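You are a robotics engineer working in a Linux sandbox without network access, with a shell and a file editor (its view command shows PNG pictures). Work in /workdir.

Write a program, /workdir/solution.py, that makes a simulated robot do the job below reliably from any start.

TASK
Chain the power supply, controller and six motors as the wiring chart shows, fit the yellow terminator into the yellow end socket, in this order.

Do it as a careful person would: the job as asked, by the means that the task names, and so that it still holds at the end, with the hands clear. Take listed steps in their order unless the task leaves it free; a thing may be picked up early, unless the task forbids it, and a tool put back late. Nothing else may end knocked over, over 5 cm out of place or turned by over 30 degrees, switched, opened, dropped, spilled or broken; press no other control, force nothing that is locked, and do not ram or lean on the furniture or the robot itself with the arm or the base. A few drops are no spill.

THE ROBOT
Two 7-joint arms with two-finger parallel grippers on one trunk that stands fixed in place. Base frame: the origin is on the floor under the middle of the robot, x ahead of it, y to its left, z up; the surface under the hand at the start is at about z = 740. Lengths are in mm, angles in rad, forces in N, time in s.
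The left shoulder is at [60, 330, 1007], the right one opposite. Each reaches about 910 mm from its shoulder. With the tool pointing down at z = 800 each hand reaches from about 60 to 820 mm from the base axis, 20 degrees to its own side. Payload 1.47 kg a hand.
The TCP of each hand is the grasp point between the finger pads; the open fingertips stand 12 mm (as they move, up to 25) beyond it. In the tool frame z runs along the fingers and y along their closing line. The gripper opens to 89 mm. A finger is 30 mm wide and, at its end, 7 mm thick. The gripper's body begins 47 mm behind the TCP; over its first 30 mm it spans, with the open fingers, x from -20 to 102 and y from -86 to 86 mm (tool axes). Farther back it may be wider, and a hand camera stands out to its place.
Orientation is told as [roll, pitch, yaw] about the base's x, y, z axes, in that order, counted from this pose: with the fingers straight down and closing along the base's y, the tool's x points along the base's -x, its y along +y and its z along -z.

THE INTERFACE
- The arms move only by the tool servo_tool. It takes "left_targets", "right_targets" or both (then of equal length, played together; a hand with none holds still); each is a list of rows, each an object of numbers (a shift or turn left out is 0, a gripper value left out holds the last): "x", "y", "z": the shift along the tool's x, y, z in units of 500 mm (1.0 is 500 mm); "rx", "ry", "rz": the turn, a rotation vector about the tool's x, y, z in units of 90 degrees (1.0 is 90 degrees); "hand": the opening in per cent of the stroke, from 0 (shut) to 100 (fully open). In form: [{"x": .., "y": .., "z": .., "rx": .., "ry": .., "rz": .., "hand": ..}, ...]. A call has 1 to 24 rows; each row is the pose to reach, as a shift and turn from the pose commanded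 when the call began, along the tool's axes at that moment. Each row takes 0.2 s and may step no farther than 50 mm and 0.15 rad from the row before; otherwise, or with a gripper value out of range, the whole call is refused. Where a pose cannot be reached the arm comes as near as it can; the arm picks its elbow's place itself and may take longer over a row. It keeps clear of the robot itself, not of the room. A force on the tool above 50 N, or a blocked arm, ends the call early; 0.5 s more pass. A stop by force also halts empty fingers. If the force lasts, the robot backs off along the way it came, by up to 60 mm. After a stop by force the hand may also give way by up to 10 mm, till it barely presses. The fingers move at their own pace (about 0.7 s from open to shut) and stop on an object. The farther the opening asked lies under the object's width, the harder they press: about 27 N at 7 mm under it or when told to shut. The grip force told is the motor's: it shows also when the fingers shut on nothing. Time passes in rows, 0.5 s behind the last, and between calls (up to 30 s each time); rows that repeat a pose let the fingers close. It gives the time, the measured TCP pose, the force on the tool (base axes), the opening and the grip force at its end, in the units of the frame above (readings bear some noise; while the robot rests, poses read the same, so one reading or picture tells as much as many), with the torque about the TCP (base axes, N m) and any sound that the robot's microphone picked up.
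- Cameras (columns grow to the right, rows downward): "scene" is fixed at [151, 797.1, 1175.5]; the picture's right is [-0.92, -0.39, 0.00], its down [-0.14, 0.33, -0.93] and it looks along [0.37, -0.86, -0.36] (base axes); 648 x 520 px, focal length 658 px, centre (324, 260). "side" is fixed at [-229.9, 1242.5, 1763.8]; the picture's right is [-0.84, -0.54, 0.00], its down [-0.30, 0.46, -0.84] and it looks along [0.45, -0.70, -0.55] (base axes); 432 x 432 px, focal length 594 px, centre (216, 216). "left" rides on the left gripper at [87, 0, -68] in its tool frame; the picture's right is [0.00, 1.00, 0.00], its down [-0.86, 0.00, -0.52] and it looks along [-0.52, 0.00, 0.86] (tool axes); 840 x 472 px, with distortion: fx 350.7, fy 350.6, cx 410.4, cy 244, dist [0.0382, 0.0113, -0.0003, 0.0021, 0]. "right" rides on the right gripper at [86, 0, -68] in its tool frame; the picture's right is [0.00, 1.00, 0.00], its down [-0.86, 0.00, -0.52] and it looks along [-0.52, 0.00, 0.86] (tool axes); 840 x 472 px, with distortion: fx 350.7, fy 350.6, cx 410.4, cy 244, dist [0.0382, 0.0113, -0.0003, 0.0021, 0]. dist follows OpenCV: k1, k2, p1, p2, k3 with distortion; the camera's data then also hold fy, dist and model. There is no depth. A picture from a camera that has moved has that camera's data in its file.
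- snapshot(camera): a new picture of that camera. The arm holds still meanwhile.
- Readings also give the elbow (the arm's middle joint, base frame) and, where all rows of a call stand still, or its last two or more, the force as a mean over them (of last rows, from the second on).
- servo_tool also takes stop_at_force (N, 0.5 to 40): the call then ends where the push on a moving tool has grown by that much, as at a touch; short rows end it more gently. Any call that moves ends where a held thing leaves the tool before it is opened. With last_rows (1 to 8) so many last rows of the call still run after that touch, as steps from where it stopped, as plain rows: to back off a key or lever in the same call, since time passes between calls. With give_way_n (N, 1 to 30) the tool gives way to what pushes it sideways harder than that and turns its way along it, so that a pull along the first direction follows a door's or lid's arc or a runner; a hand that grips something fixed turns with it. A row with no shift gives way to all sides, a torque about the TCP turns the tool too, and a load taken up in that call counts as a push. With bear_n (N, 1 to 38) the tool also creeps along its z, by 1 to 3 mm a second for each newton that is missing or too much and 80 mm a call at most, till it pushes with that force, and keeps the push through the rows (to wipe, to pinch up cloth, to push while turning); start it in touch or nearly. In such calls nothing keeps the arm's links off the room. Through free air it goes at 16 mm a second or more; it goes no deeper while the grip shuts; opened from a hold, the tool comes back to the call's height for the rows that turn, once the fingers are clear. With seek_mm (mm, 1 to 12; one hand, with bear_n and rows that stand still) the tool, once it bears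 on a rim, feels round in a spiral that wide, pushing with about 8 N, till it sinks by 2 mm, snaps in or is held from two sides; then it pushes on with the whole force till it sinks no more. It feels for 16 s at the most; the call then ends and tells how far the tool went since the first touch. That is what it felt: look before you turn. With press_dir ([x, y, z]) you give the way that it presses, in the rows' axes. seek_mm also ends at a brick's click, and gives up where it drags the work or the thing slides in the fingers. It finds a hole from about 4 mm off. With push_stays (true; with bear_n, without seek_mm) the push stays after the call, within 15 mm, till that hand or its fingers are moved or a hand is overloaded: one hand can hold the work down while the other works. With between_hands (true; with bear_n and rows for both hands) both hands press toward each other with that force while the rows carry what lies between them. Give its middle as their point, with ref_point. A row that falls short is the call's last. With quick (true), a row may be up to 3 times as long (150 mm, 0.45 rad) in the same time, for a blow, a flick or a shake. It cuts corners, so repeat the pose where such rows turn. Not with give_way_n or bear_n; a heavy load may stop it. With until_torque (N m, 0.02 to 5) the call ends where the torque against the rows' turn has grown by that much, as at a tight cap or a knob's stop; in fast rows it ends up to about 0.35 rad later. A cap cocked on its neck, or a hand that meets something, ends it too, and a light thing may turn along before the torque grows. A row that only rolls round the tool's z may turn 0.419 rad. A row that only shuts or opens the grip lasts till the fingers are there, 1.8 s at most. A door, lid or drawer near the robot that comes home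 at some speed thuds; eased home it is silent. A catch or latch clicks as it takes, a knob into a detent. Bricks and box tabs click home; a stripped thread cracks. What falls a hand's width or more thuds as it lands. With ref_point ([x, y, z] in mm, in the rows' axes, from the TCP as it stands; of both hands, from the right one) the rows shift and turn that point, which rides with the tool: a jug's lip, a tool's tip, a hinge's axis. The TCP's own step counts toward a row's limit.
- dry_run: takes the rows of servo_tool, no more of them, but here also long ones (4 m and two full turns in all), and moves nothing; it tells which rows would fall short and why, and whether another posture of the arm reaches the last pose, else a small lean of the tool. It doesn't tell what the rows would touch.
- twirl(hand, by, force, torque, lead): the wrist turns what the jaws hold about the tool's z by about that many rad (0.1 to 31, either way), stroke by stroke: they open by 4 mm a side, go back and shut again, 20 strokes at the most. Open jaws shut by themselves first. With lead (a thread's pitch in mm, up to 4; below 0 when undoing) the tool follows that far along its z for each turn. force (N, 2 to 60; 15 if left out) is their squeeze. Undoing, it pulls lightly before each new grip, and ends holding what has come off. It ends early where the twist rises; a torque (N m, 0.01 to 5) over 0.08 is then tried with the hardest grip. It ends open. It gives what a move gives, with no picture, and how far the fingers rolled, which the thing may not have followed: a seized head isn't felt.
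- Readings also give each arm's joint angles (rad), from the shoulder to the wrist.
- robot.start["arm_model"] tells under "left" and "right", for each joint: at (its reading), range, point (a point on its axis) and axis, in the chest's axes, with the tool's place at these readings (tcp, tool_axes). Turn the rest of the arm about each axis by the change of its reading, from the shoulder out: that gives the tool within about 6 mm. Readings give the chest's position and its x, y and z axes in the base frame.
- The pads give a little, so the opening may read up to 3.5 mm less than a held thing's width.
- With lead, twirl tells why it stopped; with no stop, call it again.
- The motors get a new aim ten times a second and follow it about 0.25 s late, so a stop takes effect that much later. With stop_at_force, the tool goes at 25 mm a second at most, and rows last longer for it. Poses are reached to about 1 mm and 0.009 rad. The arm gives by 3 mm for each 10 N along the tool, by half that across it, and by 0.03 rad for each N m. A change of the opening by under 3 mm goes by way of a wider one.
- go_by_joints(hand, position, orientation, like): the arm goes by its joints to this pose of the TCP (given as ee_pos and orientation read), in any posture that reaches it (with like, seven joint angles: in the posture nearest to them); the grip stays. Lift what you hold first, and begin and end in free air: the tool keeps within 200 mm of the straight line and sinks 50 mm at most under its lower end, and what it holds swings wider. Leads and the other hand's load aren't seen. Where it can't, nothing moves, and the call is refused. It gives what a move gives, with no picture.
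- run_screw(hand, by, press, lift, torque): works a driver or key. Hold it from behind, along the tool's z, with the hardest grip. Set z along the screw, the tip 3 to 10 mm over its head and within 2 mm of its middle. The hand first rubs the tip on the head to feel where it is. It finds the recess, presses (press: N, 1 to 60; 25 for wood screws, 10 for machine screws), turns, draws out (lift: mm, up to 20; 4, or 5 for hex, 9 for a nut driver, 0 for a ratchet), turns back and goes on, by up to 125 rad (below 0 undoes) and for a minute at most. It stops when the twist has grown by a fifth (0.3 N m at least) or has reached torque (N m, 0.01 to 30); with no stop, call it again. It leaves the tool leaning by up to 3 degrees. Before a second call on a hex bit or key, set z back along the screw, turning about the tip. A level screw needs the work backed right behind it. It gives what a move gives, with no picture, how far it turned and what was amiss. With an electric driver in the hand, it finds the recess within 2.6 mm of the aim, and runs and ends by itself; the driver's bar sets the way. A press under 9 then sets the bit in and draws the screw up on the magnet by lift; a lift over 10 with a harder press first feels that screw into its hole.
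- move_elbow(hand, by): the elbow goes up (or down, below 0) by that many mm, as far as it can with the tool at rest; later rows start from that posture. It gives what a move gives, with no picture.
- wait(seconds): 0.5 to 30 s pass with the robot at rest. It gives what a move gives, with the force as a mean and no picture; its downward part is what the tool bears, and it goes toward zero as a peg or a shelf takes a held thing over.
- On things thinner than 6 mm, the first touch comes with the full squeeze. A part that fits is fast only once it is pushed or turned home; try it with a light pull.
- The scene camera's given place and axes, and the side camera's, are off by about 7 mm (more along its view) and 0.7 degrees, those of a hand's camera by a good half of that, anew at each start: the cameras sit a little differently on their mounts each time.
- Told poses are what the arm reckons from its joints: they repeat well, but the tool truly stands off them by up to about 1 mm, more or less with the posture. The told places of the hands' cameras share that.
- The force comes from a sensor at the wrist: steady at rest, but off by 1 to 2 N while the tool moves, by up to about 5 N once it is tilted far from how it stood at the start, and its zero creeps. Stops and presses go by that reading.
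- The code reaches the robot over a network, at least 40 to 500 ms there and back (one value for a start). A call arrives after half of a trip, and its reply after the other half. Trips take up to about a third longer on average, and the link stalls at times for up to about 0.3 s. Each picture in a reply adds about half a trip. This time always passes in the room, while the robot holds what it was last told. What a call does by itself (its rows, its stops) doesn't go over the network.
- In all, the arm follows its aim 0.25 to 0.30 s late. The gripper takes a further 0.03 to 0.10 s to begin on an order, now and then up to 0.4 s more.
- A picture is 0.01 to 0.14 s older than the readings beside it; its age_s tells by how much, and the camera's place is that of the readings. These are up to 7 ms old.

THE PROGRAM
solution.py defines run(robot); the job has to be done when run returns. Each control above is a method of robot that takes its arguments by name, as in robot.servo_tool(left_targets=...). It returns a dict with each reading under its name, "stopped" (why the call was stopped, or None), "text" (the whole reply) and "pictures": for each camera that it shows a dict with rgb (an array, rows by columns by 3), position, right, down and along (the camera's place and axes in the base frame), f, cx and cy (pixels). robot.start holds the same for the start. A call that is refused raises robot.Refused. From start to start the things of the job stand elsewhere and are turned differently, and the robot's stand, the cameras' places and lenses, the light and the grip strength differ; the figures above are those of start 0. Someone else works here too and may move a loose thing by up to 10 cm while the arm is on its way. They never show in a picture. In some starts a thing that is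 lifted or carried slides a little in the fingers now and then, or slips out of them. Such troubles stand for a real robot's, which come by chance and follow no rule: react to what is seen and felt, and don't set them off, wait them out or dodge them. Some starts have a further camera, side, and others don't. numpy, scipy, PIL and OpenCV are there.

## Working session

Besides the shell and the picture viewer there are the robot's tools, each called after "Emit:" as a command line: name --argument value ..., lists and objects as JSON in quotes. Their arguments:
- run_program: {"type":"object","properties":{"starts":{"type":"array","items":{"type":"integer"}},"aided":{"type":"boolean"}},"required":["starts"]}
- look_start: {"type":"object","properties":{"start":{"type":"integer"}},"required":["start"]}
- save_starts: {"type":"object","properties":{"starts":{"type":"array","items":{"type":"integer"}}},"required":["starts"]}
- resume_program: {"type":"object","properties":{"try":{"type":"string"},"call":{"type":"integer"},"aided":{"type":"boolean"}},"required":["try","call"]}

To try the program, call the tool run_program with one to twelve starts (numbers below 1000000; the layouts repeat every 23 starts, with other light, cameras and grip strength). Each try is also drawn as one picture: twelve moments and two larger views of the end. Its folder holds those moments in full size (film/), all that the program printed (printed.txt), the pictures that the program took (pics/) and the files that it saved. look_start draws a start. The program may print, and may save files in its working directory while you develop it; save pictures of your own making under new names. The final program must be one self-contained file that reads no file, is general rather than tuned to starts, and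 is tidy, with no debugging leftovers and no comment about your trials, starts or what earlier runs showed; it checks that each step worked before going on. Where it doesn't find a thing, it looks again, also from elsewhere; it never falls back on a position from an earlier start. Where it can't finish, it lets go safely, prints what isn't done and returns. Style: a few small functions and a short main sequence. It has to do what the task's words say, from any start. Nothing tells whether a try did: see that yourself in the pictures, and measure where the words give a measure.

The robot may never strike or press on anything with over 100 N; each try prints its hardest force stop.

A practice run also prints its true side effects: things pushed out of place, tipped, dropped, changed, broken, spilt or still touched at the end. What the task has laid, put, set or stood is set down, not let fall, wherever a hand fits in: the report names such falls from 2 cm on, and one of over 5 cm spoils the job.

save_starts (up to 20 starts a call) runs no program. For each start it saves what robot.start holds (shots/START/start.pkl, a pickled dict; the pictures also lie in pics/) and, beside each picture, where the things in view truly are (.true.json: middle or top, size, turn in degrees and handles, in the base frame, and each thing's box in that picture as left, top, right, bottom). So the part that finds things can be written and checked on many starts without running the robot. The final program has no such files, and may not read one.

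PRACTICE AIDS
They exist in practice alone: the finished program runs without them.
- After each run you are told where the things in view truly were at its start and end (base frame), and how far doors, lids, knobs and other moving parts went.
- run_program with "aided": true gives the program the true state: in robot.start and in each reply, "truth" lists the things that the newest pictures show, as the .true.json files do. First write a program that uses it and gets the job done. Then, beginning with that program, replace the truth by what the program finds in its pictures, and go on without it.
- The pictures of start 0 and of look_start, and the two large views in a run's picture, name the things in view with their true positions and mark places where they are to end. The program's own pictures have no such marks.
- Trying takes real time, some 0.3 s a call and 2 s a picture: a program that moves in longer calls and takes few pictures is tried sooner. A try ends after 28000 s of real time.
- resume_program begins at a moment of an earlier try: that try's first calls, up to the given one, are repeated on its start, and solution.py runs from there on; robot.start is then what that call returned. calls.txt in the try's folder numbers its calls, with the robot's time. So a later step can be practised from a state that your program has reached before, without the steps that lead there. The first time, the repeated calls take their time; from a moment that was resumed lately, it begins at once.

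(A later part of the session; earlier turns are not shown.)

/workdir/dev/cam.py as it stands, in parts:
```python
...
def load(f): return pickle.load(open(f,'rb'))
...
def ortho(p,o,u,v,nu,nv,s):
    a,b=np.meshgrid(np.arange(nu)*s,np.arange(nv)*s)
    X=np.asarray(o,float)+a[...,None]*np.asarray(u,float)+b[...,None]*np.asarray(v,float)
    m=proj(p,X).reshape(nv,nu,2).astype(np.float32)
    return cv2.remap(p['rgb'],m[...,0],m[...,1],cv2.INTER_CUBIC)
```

```bash
cd /workdir; ls; ls dev runs; cat dev/base.py; cat dev/cam.py; cat dev/mont.py
```

```text
dev
pics
runs
shots
solution.py
start0
v
dev:
base.py
cam.py
e1.py
e2.py
e3.py
e4.py
e5.py
e6.py
mont.py

runs:
003_start0
004_start0
005_start0
006_start0
007_start0
008_start1
008_start10
008_start2
008_start3
008_start4
008_start5
008_start6
008_start7
008_start8
008_start9
import numpy as np, cv2, pickle, time
from scipy.spatial.transform import Rotation as Rot
np.set_printoptions(precision=2, suppress=True, linewidth=170)
DOWN = np.diag([-1.0, 1.0, -1.0])
def unit(v):
    v = np.asarray(v, float); return v/np.linalg.norm(v)
def pose(p, R):
    T = np.eye(4); T[:3,:3] = R; T[:3,3] = p; return T
def rot(axis, deg): return Rot.from_rotvec(unit(axis)*np.radians(deg)).as_matrix()
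def frame(z, x):
    z = unit(z); x = unit(np.asarray(x,float)-np.dot(x,z)*z); return np.column_stack([x, np.cross(z,x), z])
def rpy(R): return Rot.from_matrix(R@DOWN).as_euler('xyz')
def read_pose(r, h): return pose(r[h+'_ee_pos'], Rot.from_euler('xyz', r[h+'_orientation']).as_matrix()@DOWN)
def between(A, B, t):
    d = Rot.from_matrix(A[:3,:3].T@B[:3,:3]).as_rotvec()
    return pose(A[:3,3]*(1-t)+B[:3,3]*t, A[:3,:3]@Rot.from_rotvec(d*t).as_matrix())
def row(A, B, hand=None):
    D = np.linalg.inv(A)@B
    r = dict(zip(('x','y','z'), map(float, D[:3,3]/500)))
    r.update(zip(('rx','ry','rz'), map(float, Rot.from_matrix(D[:3,:3]).as_rotvec()/(np.pi/2))))
    if hand is not None: r['hand'] = float(np.clip(hand/0.888, 0, 100))
    return r
class Rig:
    def __init__(s, robot):
        s.robot = robot; s.r = robot.start; s.n = 0; s.log = []
        s.cmd = {h: read_pose(s.r, h) for h in ('left','right')}
    def at(s, h): return read_pose(s.r, h)
    def sync(s, h): s.cmd[h] = s.at(h)
    def move(s, goals, step=40, turn=0.13, hand=None, **kw):
        n = 1
        for h, B in goals.items():
            D = np.linalg.inv(s.cmd[h])@B
            n = max(n, int(np.ceil(np.linalg.norm(D[:3,3])/step)), int(np.ceil(Rot.from_matrix(D[:3,:3]).magnitude()/turn)))
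        paths = {h: [between(s.cmd[h], B, (i+1)/n) for i in range(n)] for h, B in goals.items()}
        for i in range(0, n, 20):
            a = {h+'_targets': [row(s.cmd[h], P, hand) for P in p[i:i+20]] for h, p in paths.items()}
            s.r = s.robot.servo_tool(**a, **kw)
            for h, p in paths.items(): s.cmd[h] = p[i:i+20][-1]
            if heard(s): print(heard(s))
            if s.r['stopped'] or 'out of reach' in s.r['text']:
                print('STOP', s.r['stopped'], [l for l in s.r['text'].split('\n') if 'reach' in l])
                for h in paths: s.sync(h)
                return False
        for h, B in goals.items():
            E = np.linalg.inv(B)@s.at(h)
            if np.linalg.norm(E[:3,3]) > 3 or Rot.from_matrix(E[:3,:3]).magnitude() > 0.03:
                print('OFF', h, E[:3,3], Rot.from_matrix(E[:3,:3]).as_rotvec(), [l for l in s.r['text'].split('\n') if 'reach' in l])
        return True
    def grip(s, h, w):
        s.r = s.robot.servo_tool(**{h+'_targets': [{'hand': float(np.clip(w/0.888,0,100))}]})
        return s.r[h+'_opening']
    def jump(s, h, T, like=None):
        kw = {} if like is None else {'like': [float(a) for a in like]}
        s.r = s.robot.go_by_joints(hand=h, position=[float(a) for a in T[:3,3]], orientation=[float(a) for a in rpy(T[:3,:3])], **kw)
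        s.cmd[h] = T.copy()
        if s.r['stopped']: print('STOP', s.r['stopped']); s.sync(h)
    def snap(s, c, name=None):
        r = s.robot.snapshot(camera=c)
        p = r['pictures'][c]
        if name:
            pickle.dump({'pic': p, 'r': {k: v for k, v in s.r.items() if k != 'pictures'}, 'truth': r.get('truth')}, open(name+'.pkl','wb'))
        return p
    def show(s, h, tag=''):
        r = s.r
        print(tag, 't=%.1f'%r['time_s'], h, r[h+'_ee_pos'], r[h+'_orientation'], 'F', r[h+'_contact_force'], 'M', r[h+'_moment'], 'w', r[h+'_opening'], r[h+'_gripper_force'], 'q', r[h+'_joint angles'], r['stopped'])
CAM = np.array([87,0,-68.])
def cam_pose(p, target, xdir):
    """hand pose whose camera is at p and looks at target; xdir: roughly the picture's up"""
    C = frame(np.asarray(target,float)-p, xdir)
    R = C@rot([0,1,0],31.2)
    return pose(np.asarray(p,float)-R@CAM, R)
def plug_in_tool(alpha=64, back=14.5, up=5.0):
    """plug frame (origin: centre of the body's front face, z: toward the tip, y: width, x: up when lying) in the tool frame"""
    a = np.radians(alpha)
    zt = np.array([np.cos(a),0,np.sin(a)]); xt = np.array([np.sin(a),0,-np.cos(a)])
    return pose(np.array([-15,0,25.])+zt*back+xt*up, frame(zt, xt))
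def up(T, d): return pose(T[:3,3]+np.array(d if np.ndim(d) else [0,0,d]), T[:3,:3])
def heard(g): return [l for l in g.r['text'].split('\n') if l.startswith('heard')]
def seek(g, h, S):
    d = list(map(float, S[:3,:3].T@np.array([0,0,-1.])))
    g.r = g.robot.servo_tool(**{h+'_targets':[{}]*4}, bear_n=18, press_dir=d, seek_mm=5)
    g.sync(h); print('seek', g.at(h)[:3,3]-S[:3,3], heard(g), g.r['stopped'][20:80])
def sock(x, y, psi, z=785): return pose([x,y,z], frame([0,0,-1], rot([0,0,1],psi)@[0,1,0]))
import numpy as np, cv2, pickle
np.set_printoptions(precision=2, suppress=True, linewidth=170)
def load(f): return pickle.load(open(f,'rb'))
def KD(p): return np.array([[p['f'],0,p['cx']],[0,p.get('fy',p['f']),p['cy']],[0,0,1.]]), np.array(p.get('dist',[0]*5),float)
def axes(p): return np.column_stack([p['right'],p['down'],p['along']])
def proj(p,X):
    K,D=KD(p); X=np.asarray(X,float).reshape(-1,3); c=(X-p['position'])@axes(p)
    return cv2.projectPoints(c,np.zeros(3),np.zeros(3),K,D)[0].reshape(-1,2)
def ray(p,uv):
    K,D=KD(p); n=cv2.undistortPoints(np.asarray(uv,float).reshape(-1,1,2),K,D).reshape(-1,2)
    return np.column_stack([n,np.ones(len(n))])@axes(p).T
def onz(p,uv,z):
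    d=ray(p,uv); return p['position']+d*((z-p['position'][2])/d[:,2])[:,None]
def ortho(p,o,u,v,nu,nv,s):
    a,b=np.meshgrid(np.arange(nu)*s,np.arange(nv)*s)
    X=np.asarray(o,float)+a[...,None]*np.asarray(u,float)+b[...,None]*np.asarray(v,float)
    m=proj(p,X).reshape(nv,nu,2).astype(np.float32)
    return cv2.remap(p['rgb'],m[...,0],m[...,1],cv2.INTER_CUBIC)
import sys,pickle,cv2,numpy as np,glob,os
# mont.py out cols scale files...
out,cols,sc=sys.argv[1],int(sys.argv[2]),float(sys.argv[3])
ims=[]
for f in sys.argv[4:]:
    crop=None
    if ':' in f: f,c=f.split(':'); crop=list(map(int,c.split(',')))
    if f.endswith('.pkl'): im=pickle.load(open(f,'rb'))['pic']['rgb'][...,::-1]
    else: im=cv2.imread(f)
    if crop: im=im[crop[1]:crop[3],crop[0]:crop[2]]
    im=cv2.resize(np.ascontiguousarray(im),None,fx=sc,fy=sc,interpolation=cv2.INTER_AREA if sc<1 else cv2.INTER_CUBIC)
    cv2.putText(im,os.path.basename(f)[:-4],(4,16),0,0.55,(255,0,255),2); ims.append(im)
H=max(i.shape[0] for i in ims); W=max(i.shape[1] for i in ims)
R=(len(ims)+cols-1)//cols
o=np.zeros((R*H,cols*W,3),np.uint8)
for k,i in enumerate(ims): o[k//cols*H:k//cols*H+i.shape[0],k%cols*W:k%cols*W+i.shape[1]]=i
cv2.imwrite('/workdir/v/'+out+'.png',o)
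```

View /workdir/start0/pics/000_scene.png

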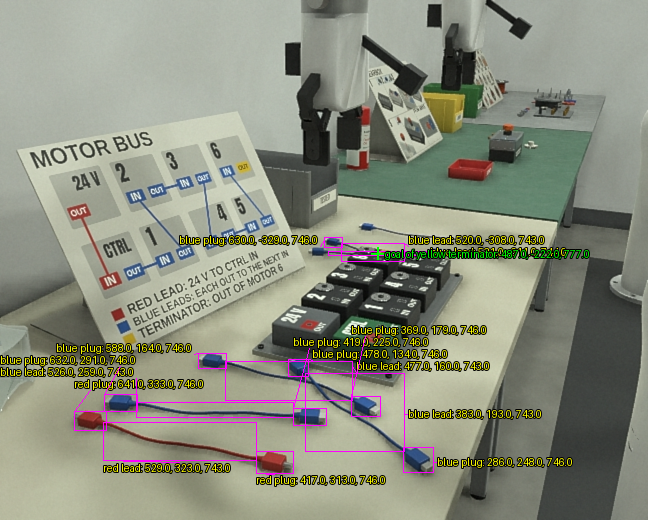

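View /workdir/start0/pics/000_left.png

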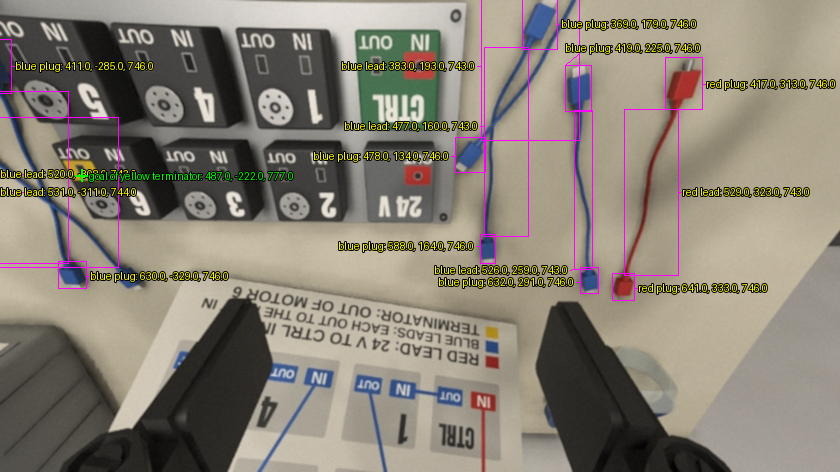

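View /workdir/start0/pics/000_right.png

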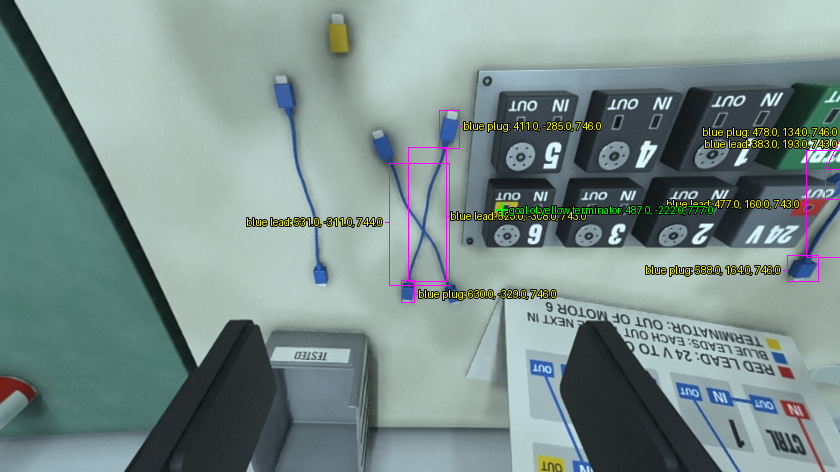

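```bash
cd /workdir; ls shots/15 pics | head -30; cat dev/e6.py | head -40; python3 - <<'E'
import pickle,numpy as np
np.set_printoptions(precision=2, suppress=True, linewidth=170)
s=pickle.load(open('shots/0/start.pkl','rb'))
print(s.keys())
for j in s['arm_model']['left']['joints'] if 'joints' in s['arm_model']['left'] else [s['arm_model']['left']]: print(j)
for n in range(23):
    s=pickle.load(open(f'shots/{n}/start.pkl','rb'))
    print(n,np.array(s['left_ee_pos']),np.array(s['right_ee_pos']),list(s['pictures']))
E
```

```text
pics:

shots/15:
pics
start.pkl
def run(robot):
    g = Rig(robot); h='left'
    def truth(): return robot.snapshot(camera=h)['truth']
    T = g.r['truth']
    p = min([t for t in T if t['name']=='red plug'], key=lambda t:t['centre'][0]); k=T.index(p)
    g.move({'right': pose([400,-400,1050], DOWN), h: pose([420,200,950], rot([0,0,1],90)@DOWN)})
    for cyc in range(3):
        yaw = (p['yaw']+90)%180+90
        c = np.array(p['centre'],float)
        G = pose([c[0],c[1],740+5.5+25], rot([0,0,1],yaw)@DOWN)
        g.move({h: up(G,100)}, hand=28)
        q = truth()[k]
        if np.linalg.norm(np.array(q['centre'])-c)>2:
            print('MOVED', p, q); p=q; yaw = (p['yaw']+90)%180+90; c = np.array(p['centre'],float)
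            G = pose([c[0],c[1],740+5.5+25], rot([0,0,1],yaw)@DOWN); g.move({h: up(G,100)})
        g.move({h: G}); w=g.grip(h,0)
        def rep(tag):
            q=truth()[k]; A=g.at(h)
            print(cyc, tag, 't%.0f'%g.r['time_s'], 'w', g.r[h+'_opening'], g.r[h+'_gripper_force'], A[:3,:3].T@(np.array(q['centre'])-A[:3,3]), q.get('yaw'), q.get('tilt'))
            return q
        rep('grip')
        ok = g.move({h: up(G,170)}); rep('lift')
        for j in range(2):
            ok = ok and g.move({h: up(G,[100,0,170])}, step=10) and g.move({h: up(G,[0,0,170])}, step=10); rep('carry')
        if ok: g.move({h: up(G,[100,0,120])}); g.move({h: up(G,1)})
        g.grip(h,28); g.move({h: up(G,100)}); p=truth()[k]
dict_keys(['stopped', 'text', 'time_s', 'left_ee_pos', 'left_orientation', 'left_contact_force', 'left_moment', 'left_opening', 'left_gripper_force', 'left_joint angles', 'left_elbow', 'right_ee_pos', 'right_orientation', 'right_contact_force', 'right_moment', 'right_opening', 'right_gripper_force', 'right_joint angles', 'right_elbow', 'chest position', 'chest axes', 'pictures', 'arm_model'])
{'at': [0.48311, -0.02409, 0.0857, 1.90747, 0.00227, 1.25873, -2.57296], 'range': [[-3.05433, 3.05433], [-2.02458, 2.05949], [-3.05433, 3.05433], [-0.05236, 3.15905], [-3.05433, 3.05433], [-1.65806, 3.10669], [-3.05433, 3.05433]], 'point': [[60.0, 330.0, 0.0], [60.0, 330.0, 0.0], [53.7, 333.3, 292.9], [98.0, 305.0, 294.2], [392.6, 116.7, 262.6], [392.6, 116.7, 262.6], [456.7, 75.8, 165.5]], 'axis': [[0.0, 0.0, -1.0], [0.4646, 0.8855, 0.0], [0.0214, -0.0112, -0.9997], [0.5387, 0.8425, 0.0021], [-0.802, 0.512, 0.3076], [0.5381, 0.8429, -0.0001], [0.0006, -0.0003, 1.0]], 'slides': [False, False, False, False, False, False, False], 'tcp': [456.6, 75.8, 15.7], 'tool_axes': [[-1.0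, -0.0004, 0.0006], [-0.0004, 1.0, 0.0003], [-0.0006, 0.0003, -1.0]]}
0 [ 456.7   76.1 1022.7] [ 403.1 -323.5 1066.7] ['scene', 'right', 'left', 'side']
1 [ 460.8   46.6 1020.2] [ 498.  -334.5 1033.2] ['scene', 'right', 'left', 'side']
2 [ 425.8  181.4 1020.4] [ 423.9 -186.3 1035.5] ['scene', 'right', 'left', 'side']
3 [ 421.7  190.4 1012.9] [ 424.9 -184.8 1016. ] ['scene', 'right', 'left', 'side']
4 [ 372.7  117.7 1094.1] [ 375.  -270.9 1068.1] ['scene', 'right', 'left', 'side']
5 [ 383.2   80.6 1081.9] [ 549.2 -313.4  995.4] ['scene', 'right', 'left', 'side']
6 [ 563.7  256.7 1005.5] [ 460.1 -212.2 1010.5] ['scene', 'right', 'left', 'side']
7 [ 385.1   70.7 1057.2] [ 381.6 -261.4 1103.9] ['scene', 'right', 'left', 'side']
8 [453.7  93.4 995.2] [ 409.  -217.5 1027. ] ['scene', 'right', 'left', 'side']
9 [ 484.8   91.3 1079.4] [ 489.5 -323.9  999.5] ['scene', 'right', 'left', 'side']
10 [ 466.4  230.8 1003.9] [ 430.3 -170.1 1062.3] ['scene', 'right', 'left', 'side']
11 [ 379.    99.8 1063.7] [ 438.6 -298.5 1001.5] ['scene', 'right', 'left', 'side']
12 [ 423.9  185.5 1059.6] [ 410.2 -214.4 1081.7] ['scene', 'right', 'left', 'side']
13 [ 414.4  205.7 1034.2] [ 367.6 -135.5 1076.5] ['scene', 'right', 'left', 'side']
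14 [ 442.6  135.4 1031.3] [ 397.9 -236.4 1103.7] ['scene', 'right', 'left', 'side']
15 [461.4 -31.5 973.5] [ 393.5 -361.  1069.4] ['scene', 'right', 'left', 'side']
16 [ 447.1  120.4 1003.7] [ 394.7 -242.3 1048. ] ['scene', 'right', 'left', 'side']
17 [ 391.9  554.1 1099.9] [ 410.8 -212.4 1053.8] ['scene', 'right', 'left', 'side']
18 [445.  127.4 994.6] [ 413.9 -206.6 1020.6] ['scene', 'right', 'left', 'side']
19 [ 413.6  206.9 1019. ] [ 486.  -113.1 1049.3] ['scene', 'right', 'left', 'side']
20 [ 350.7  174.5 1099.2] [ 450.1 -209.2 1078.5] ['scene', 'right', 'left', 'side']
21 [ 430.6  169.9 1005.3] [ 428.7 -174.7 1037.9] ['scene', 'right', 'left', 'side']
22 [442.6 135.  998.7] [ 506.7 -301.9  994.8] ['scene', 'right', 'left', 'side']
```

View /workdir/start0/pics/000_side.png

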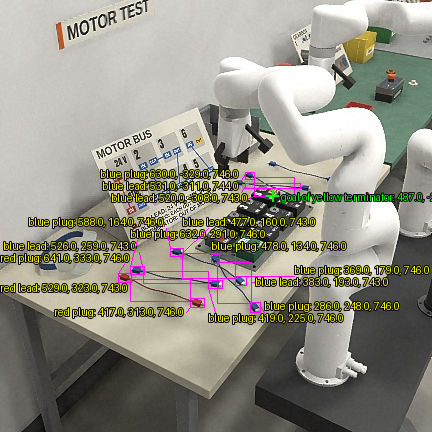

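```bash
cd /workdir/dev; ls ../runs/00[3-7]*/ | head -80; python3 - <<'E'
from cam import *
ims=[]
for n in (0,3,10,13):
    s=load(f'../shots/{n}/start.pkl'); p=s['pictures']['left']
    ims.append(ortho(p,[640,300,785],[0,-1,0],[-1,0,0],600,340,1.0))
cv2.imwrite('../v/a.png',np.vstack([np.hstack(ims[:2]),np.hstack(ims[2:])])[...,::-1])
E
```

```text
../runs/003_start0/:
a.pkl
b.pkl
c.pkl
calls.txt
d.pkl
e.pkl
f.pkl
film
film.png
g.pkl
h.pkl
i.pkl
j.pkl
k.pkl
pics
printed.txt
solution.py

../runs/004_start0/:
a.pkl
b.pkl
c.pkl
calls.txt
d.pkl
e.pkl
f.pkl
film
film.png
g.pkl
h.pkl
i.pkl
j.pkl
k.pkl
l.pkl
m.pkl
n.pkl
o.pkl
pics
printed.txt
solution.py

../runs/005_start0/:
a.pkl
calls.txt
film
film.png
pics
printed.txt
solution.py

../runs/006_start0/:
a.pkl
b.pkl
c.pkl
calls.txt
d.pkl
e.pkl
f.pkl
film
film.png
g.pkl
h.pkl
i.pkl
j.pkl
k.pkl
l.pkl
m.pkl
n.pkl
o.pkl
pics
printed.txt
solution.py

../runs/007_start0/:
a0.pkl
a1.pkl
a2.pkl
a3.pkl
a4.pkl
```

View /workdir/v/a.png

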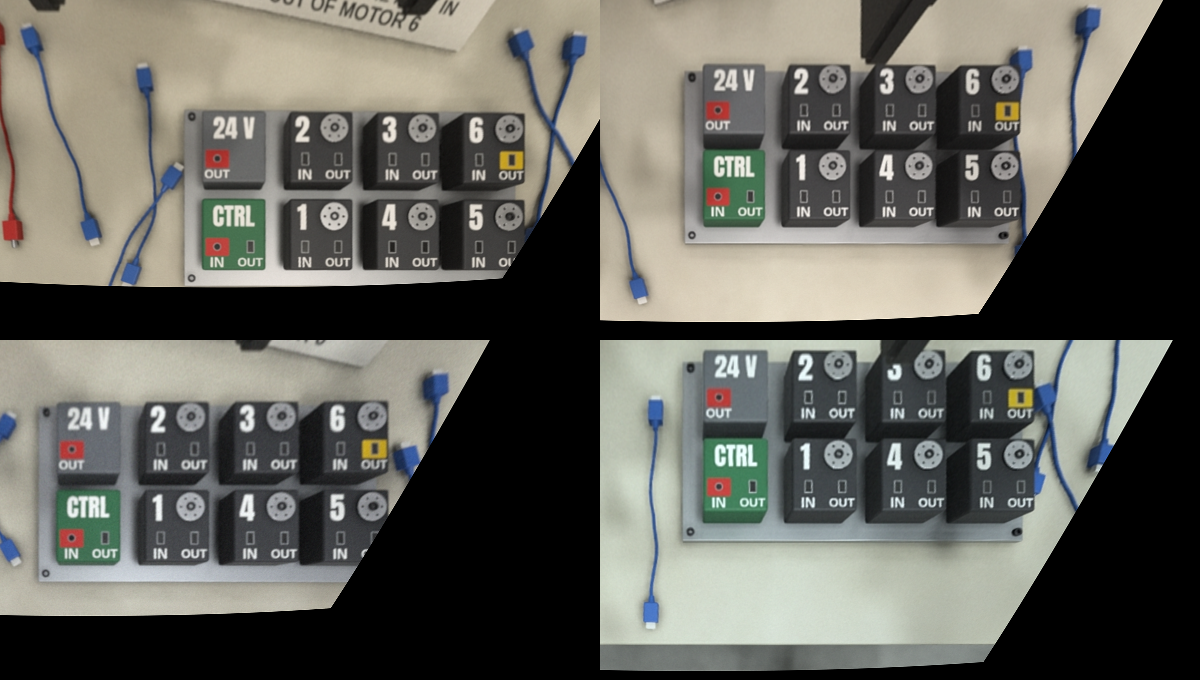

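```bash
cd /workdir/dev; ls ../runs/007_start0/*.pkl | wc -l; python3 mont.py a 5 0.36 ../runs/003_start0/[a-k].pkl ../runs/006_start0/[a-n].pkl; python3 - <<'E'
import pickle,numpy as np
np.set_printoptions(precision=2, suppress=True, linewidth=170)
for n in (0,6,17,10):
    s=pickle.load(open(f'/workdir/shots/{n}/start.pkl','rb'))
    for h in ('left','right'): print(n,h,np.array(s[h+'_joint angles']),s['arm_model'][h]['axis'][6])
E
```

```text
31
0 left [ 0.48 -0.02  0.09  1.91  0.    1.26 -2.57] [0.0006, -0.0003, 1.0]
0 right [ 1.04 -0.68 -0.72  2.17 -0.43  1.52 -2.68] [-0.0006, -0.001, -1.0]
6 left [ 2.06 -0.59 -1.6   1.76 -0.6   1.4  -2.56] [-0.0003, -0.0011, 1.0]
6 right [ 1.67 -0.6  -1.12  2.1  -0.55  1.37 -2.39] [0.0011, 0.0001, -1.0]
17 left [-0.99 -0.28  0.33  1.93  0.09  1.48  2.47] [0.0005, 0.0003, 1.0]
17 right [ 1.38 -0.6  -0.8   2.14 -0.42  1.46 -2.42] [0.001, -0.0016, -1.0]
10 left [ 1.38 -0.39 -1.    2.13 -0.34  1.25 -2.62] [0.0015, -0.0009, 1.0]
10 right [ 1.47 -0.44 -0.86  2.02 -0.34  1.42 -2.43] [0.0014, -0.0002, -1.0]
```

View /workdir/v/a.png

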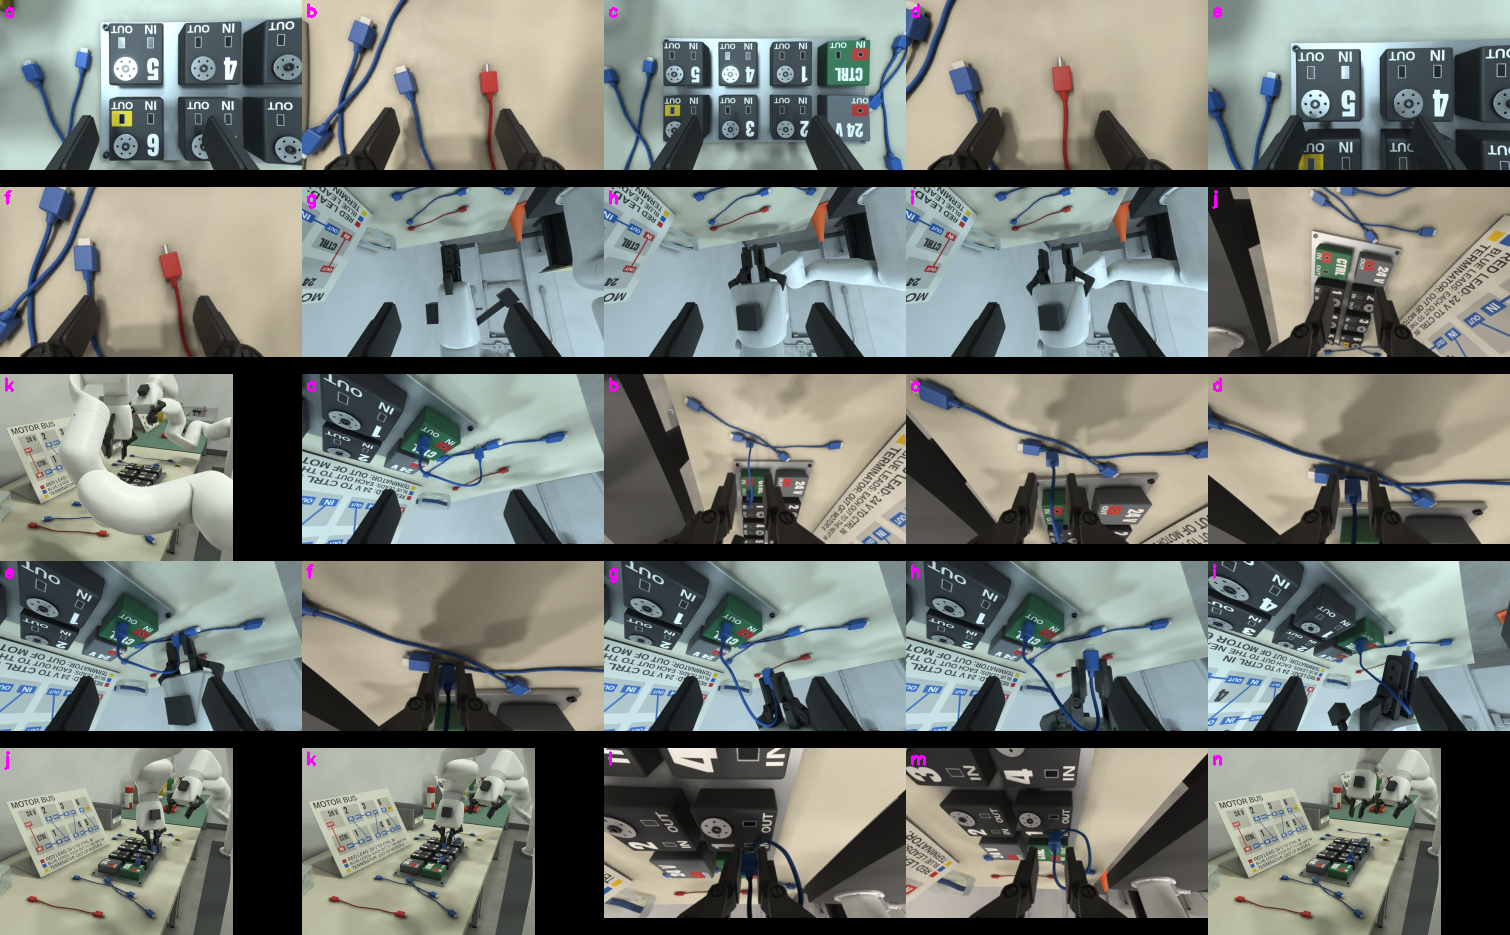

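```bash
cd /workdir/dev; ls ../shots/0/pics; python3 - <<'E'
from cam import *
import json,glob
for n in range(0,23,2):
    s=load(f'../shots/{n}/start.pkl')
    for c in ('left','right'):
        p=s['pictures'][c]; f=p['rgb'].astype(float)+6
        R,G,B=f[...,0],f[...,1],f[...,2]
        bl=(B-np.maximum(R,G))/(B+np.maximum(R,G)); m=cv2.erode((bl>0.17).astype(np.uint8),np.ones((5,5)))>0
        rd=(R-np.maximum(B,G))/(R+np.maximum(B,G)); mr=cv2.erode((rd>0.25).astype(np.uint8),np.ones((5,5)))>0
        ye=(np.minimum(R,G)-B)/(np.minimum(R,G)+B); my=cv2.erode((ye>0.3).astype(np.uint8),np.ones((4,4)))>0
        br=f.sum(2)>np.percentile(f.sum(2),55)
        md=lambda m:np.median(f[m],0).astype(int) if m.any() else None
        print(n,c[0],'table',md(br),'blue',md(m),'red',md(mr),'yel',md(my),'dark',md(f.sum(2)<np.percentile(f.sum(2),12)))
E
```

```text
000_left.json
000_left.png
000_left.true.json
000_right.json
000_right.png
000_right.true.json
000_scene.json
000_scene.png
000_scene.true.json
000_side.json
000_side.png
000_side.true.json
0 l table [187 178 158] blue [ 58  89 143] red [173  56  51] yel [199 164  41] dark [46 44 41]
0 r table [179 199 193] blue [ 53  94 164] red [119  37  32] yel [153 145  51] dark [41 48 49]
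2 l table [193 184 175] blue [ 53  82 143] red [177  58  57] yel [185 150  42] dark [47 45 45]
2 r table [185 184 180] blue [ 56  89 161] red [164  51  52] yel [193 166  63] dark [40 41 43]
4 l table [174 165 146] blue [ 54  81 130] red [160  52  47] yel [184 151  41] dark [48 47 43]
4 r table [184 177 158] blue [ 59  89 144] red [120  33  26] yel [191 159  45] dark [39 40 37]
6 l table [208 199 184] blue [ 70 108 181] red [206  73  69] yel [206 172  42] dark [52 50 48]
6 r table [229 227 214] blue [ 76 114 193] red [220  69  67] yel [228 195  58] dark [55 55 54]
8 l table [228 211 178] blue [ 64  94 146] red [198  66  57] yel [237 191  42] dark [56 52 46]
8 r table [170 162 136] blue [ 53  78 119] red [155  45  38] yel [176 146  37] dark [37 36 31]
10 l table [192 190 179] blue [ 58  90 153] red [186  63  62] yel [198 167  45] dark [48 48 48]
10 r table [166 169 160] blue [ 52  86 149] red [110  31  26] yel [170 149  47] dark [37 39 39]
12 l table [203 183 161] blue [ 65  95 152] red [195  60  54] yel [199 153  43] dark [54 49 44]
12 r table [204 189 167] blue [ 61  87 137] red [175  50  43] yel [204 165  45] dark [48 46 41]
14 l table [196 188 159] blue [ 58  90 140] red [166  55  48] yel [178 146  37] dark [50 48 43]
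14 r table [199 189 159] blue [ 56  86 133] red [162  50  43] yel [193 164  57] dark [44 43 38]
16 l table [177 180 171] blue [ 53  85 148] red [157  55  54] yel [197 170  45] dark [43 44 45]
16 r table [197 194 185] blue [ 64 101 172] red [164  52  52] yel [201 169  51] dark [46 47 47]
18 l table [211 211 199] blue [ 62  98 165] red [182  64  61] yel [191 163  47] dark [54 56 55]
18 r table [201 205 194] blue [ 70 107 177] red [149  48  47] yel [199 177  63] dark [38 43 42]
20 l table [203 198 185] blue [ 60  92 157] red [172  58  56] yel [192 160  48] dark [53 52 52]
20 r table [221 213 201] blue [ 67 100 169] red [189  55  52] yel [220 185  57] dark [50 50 49]
22 l table [245 225 192] blue [ 73 107 166] red [211  67  59] yel [260 219  52] dark [63 58 51]
22 r table [228 203 179] blue [ 75 108 175] red None yel [253 199  48] dark [55 50 46]
```

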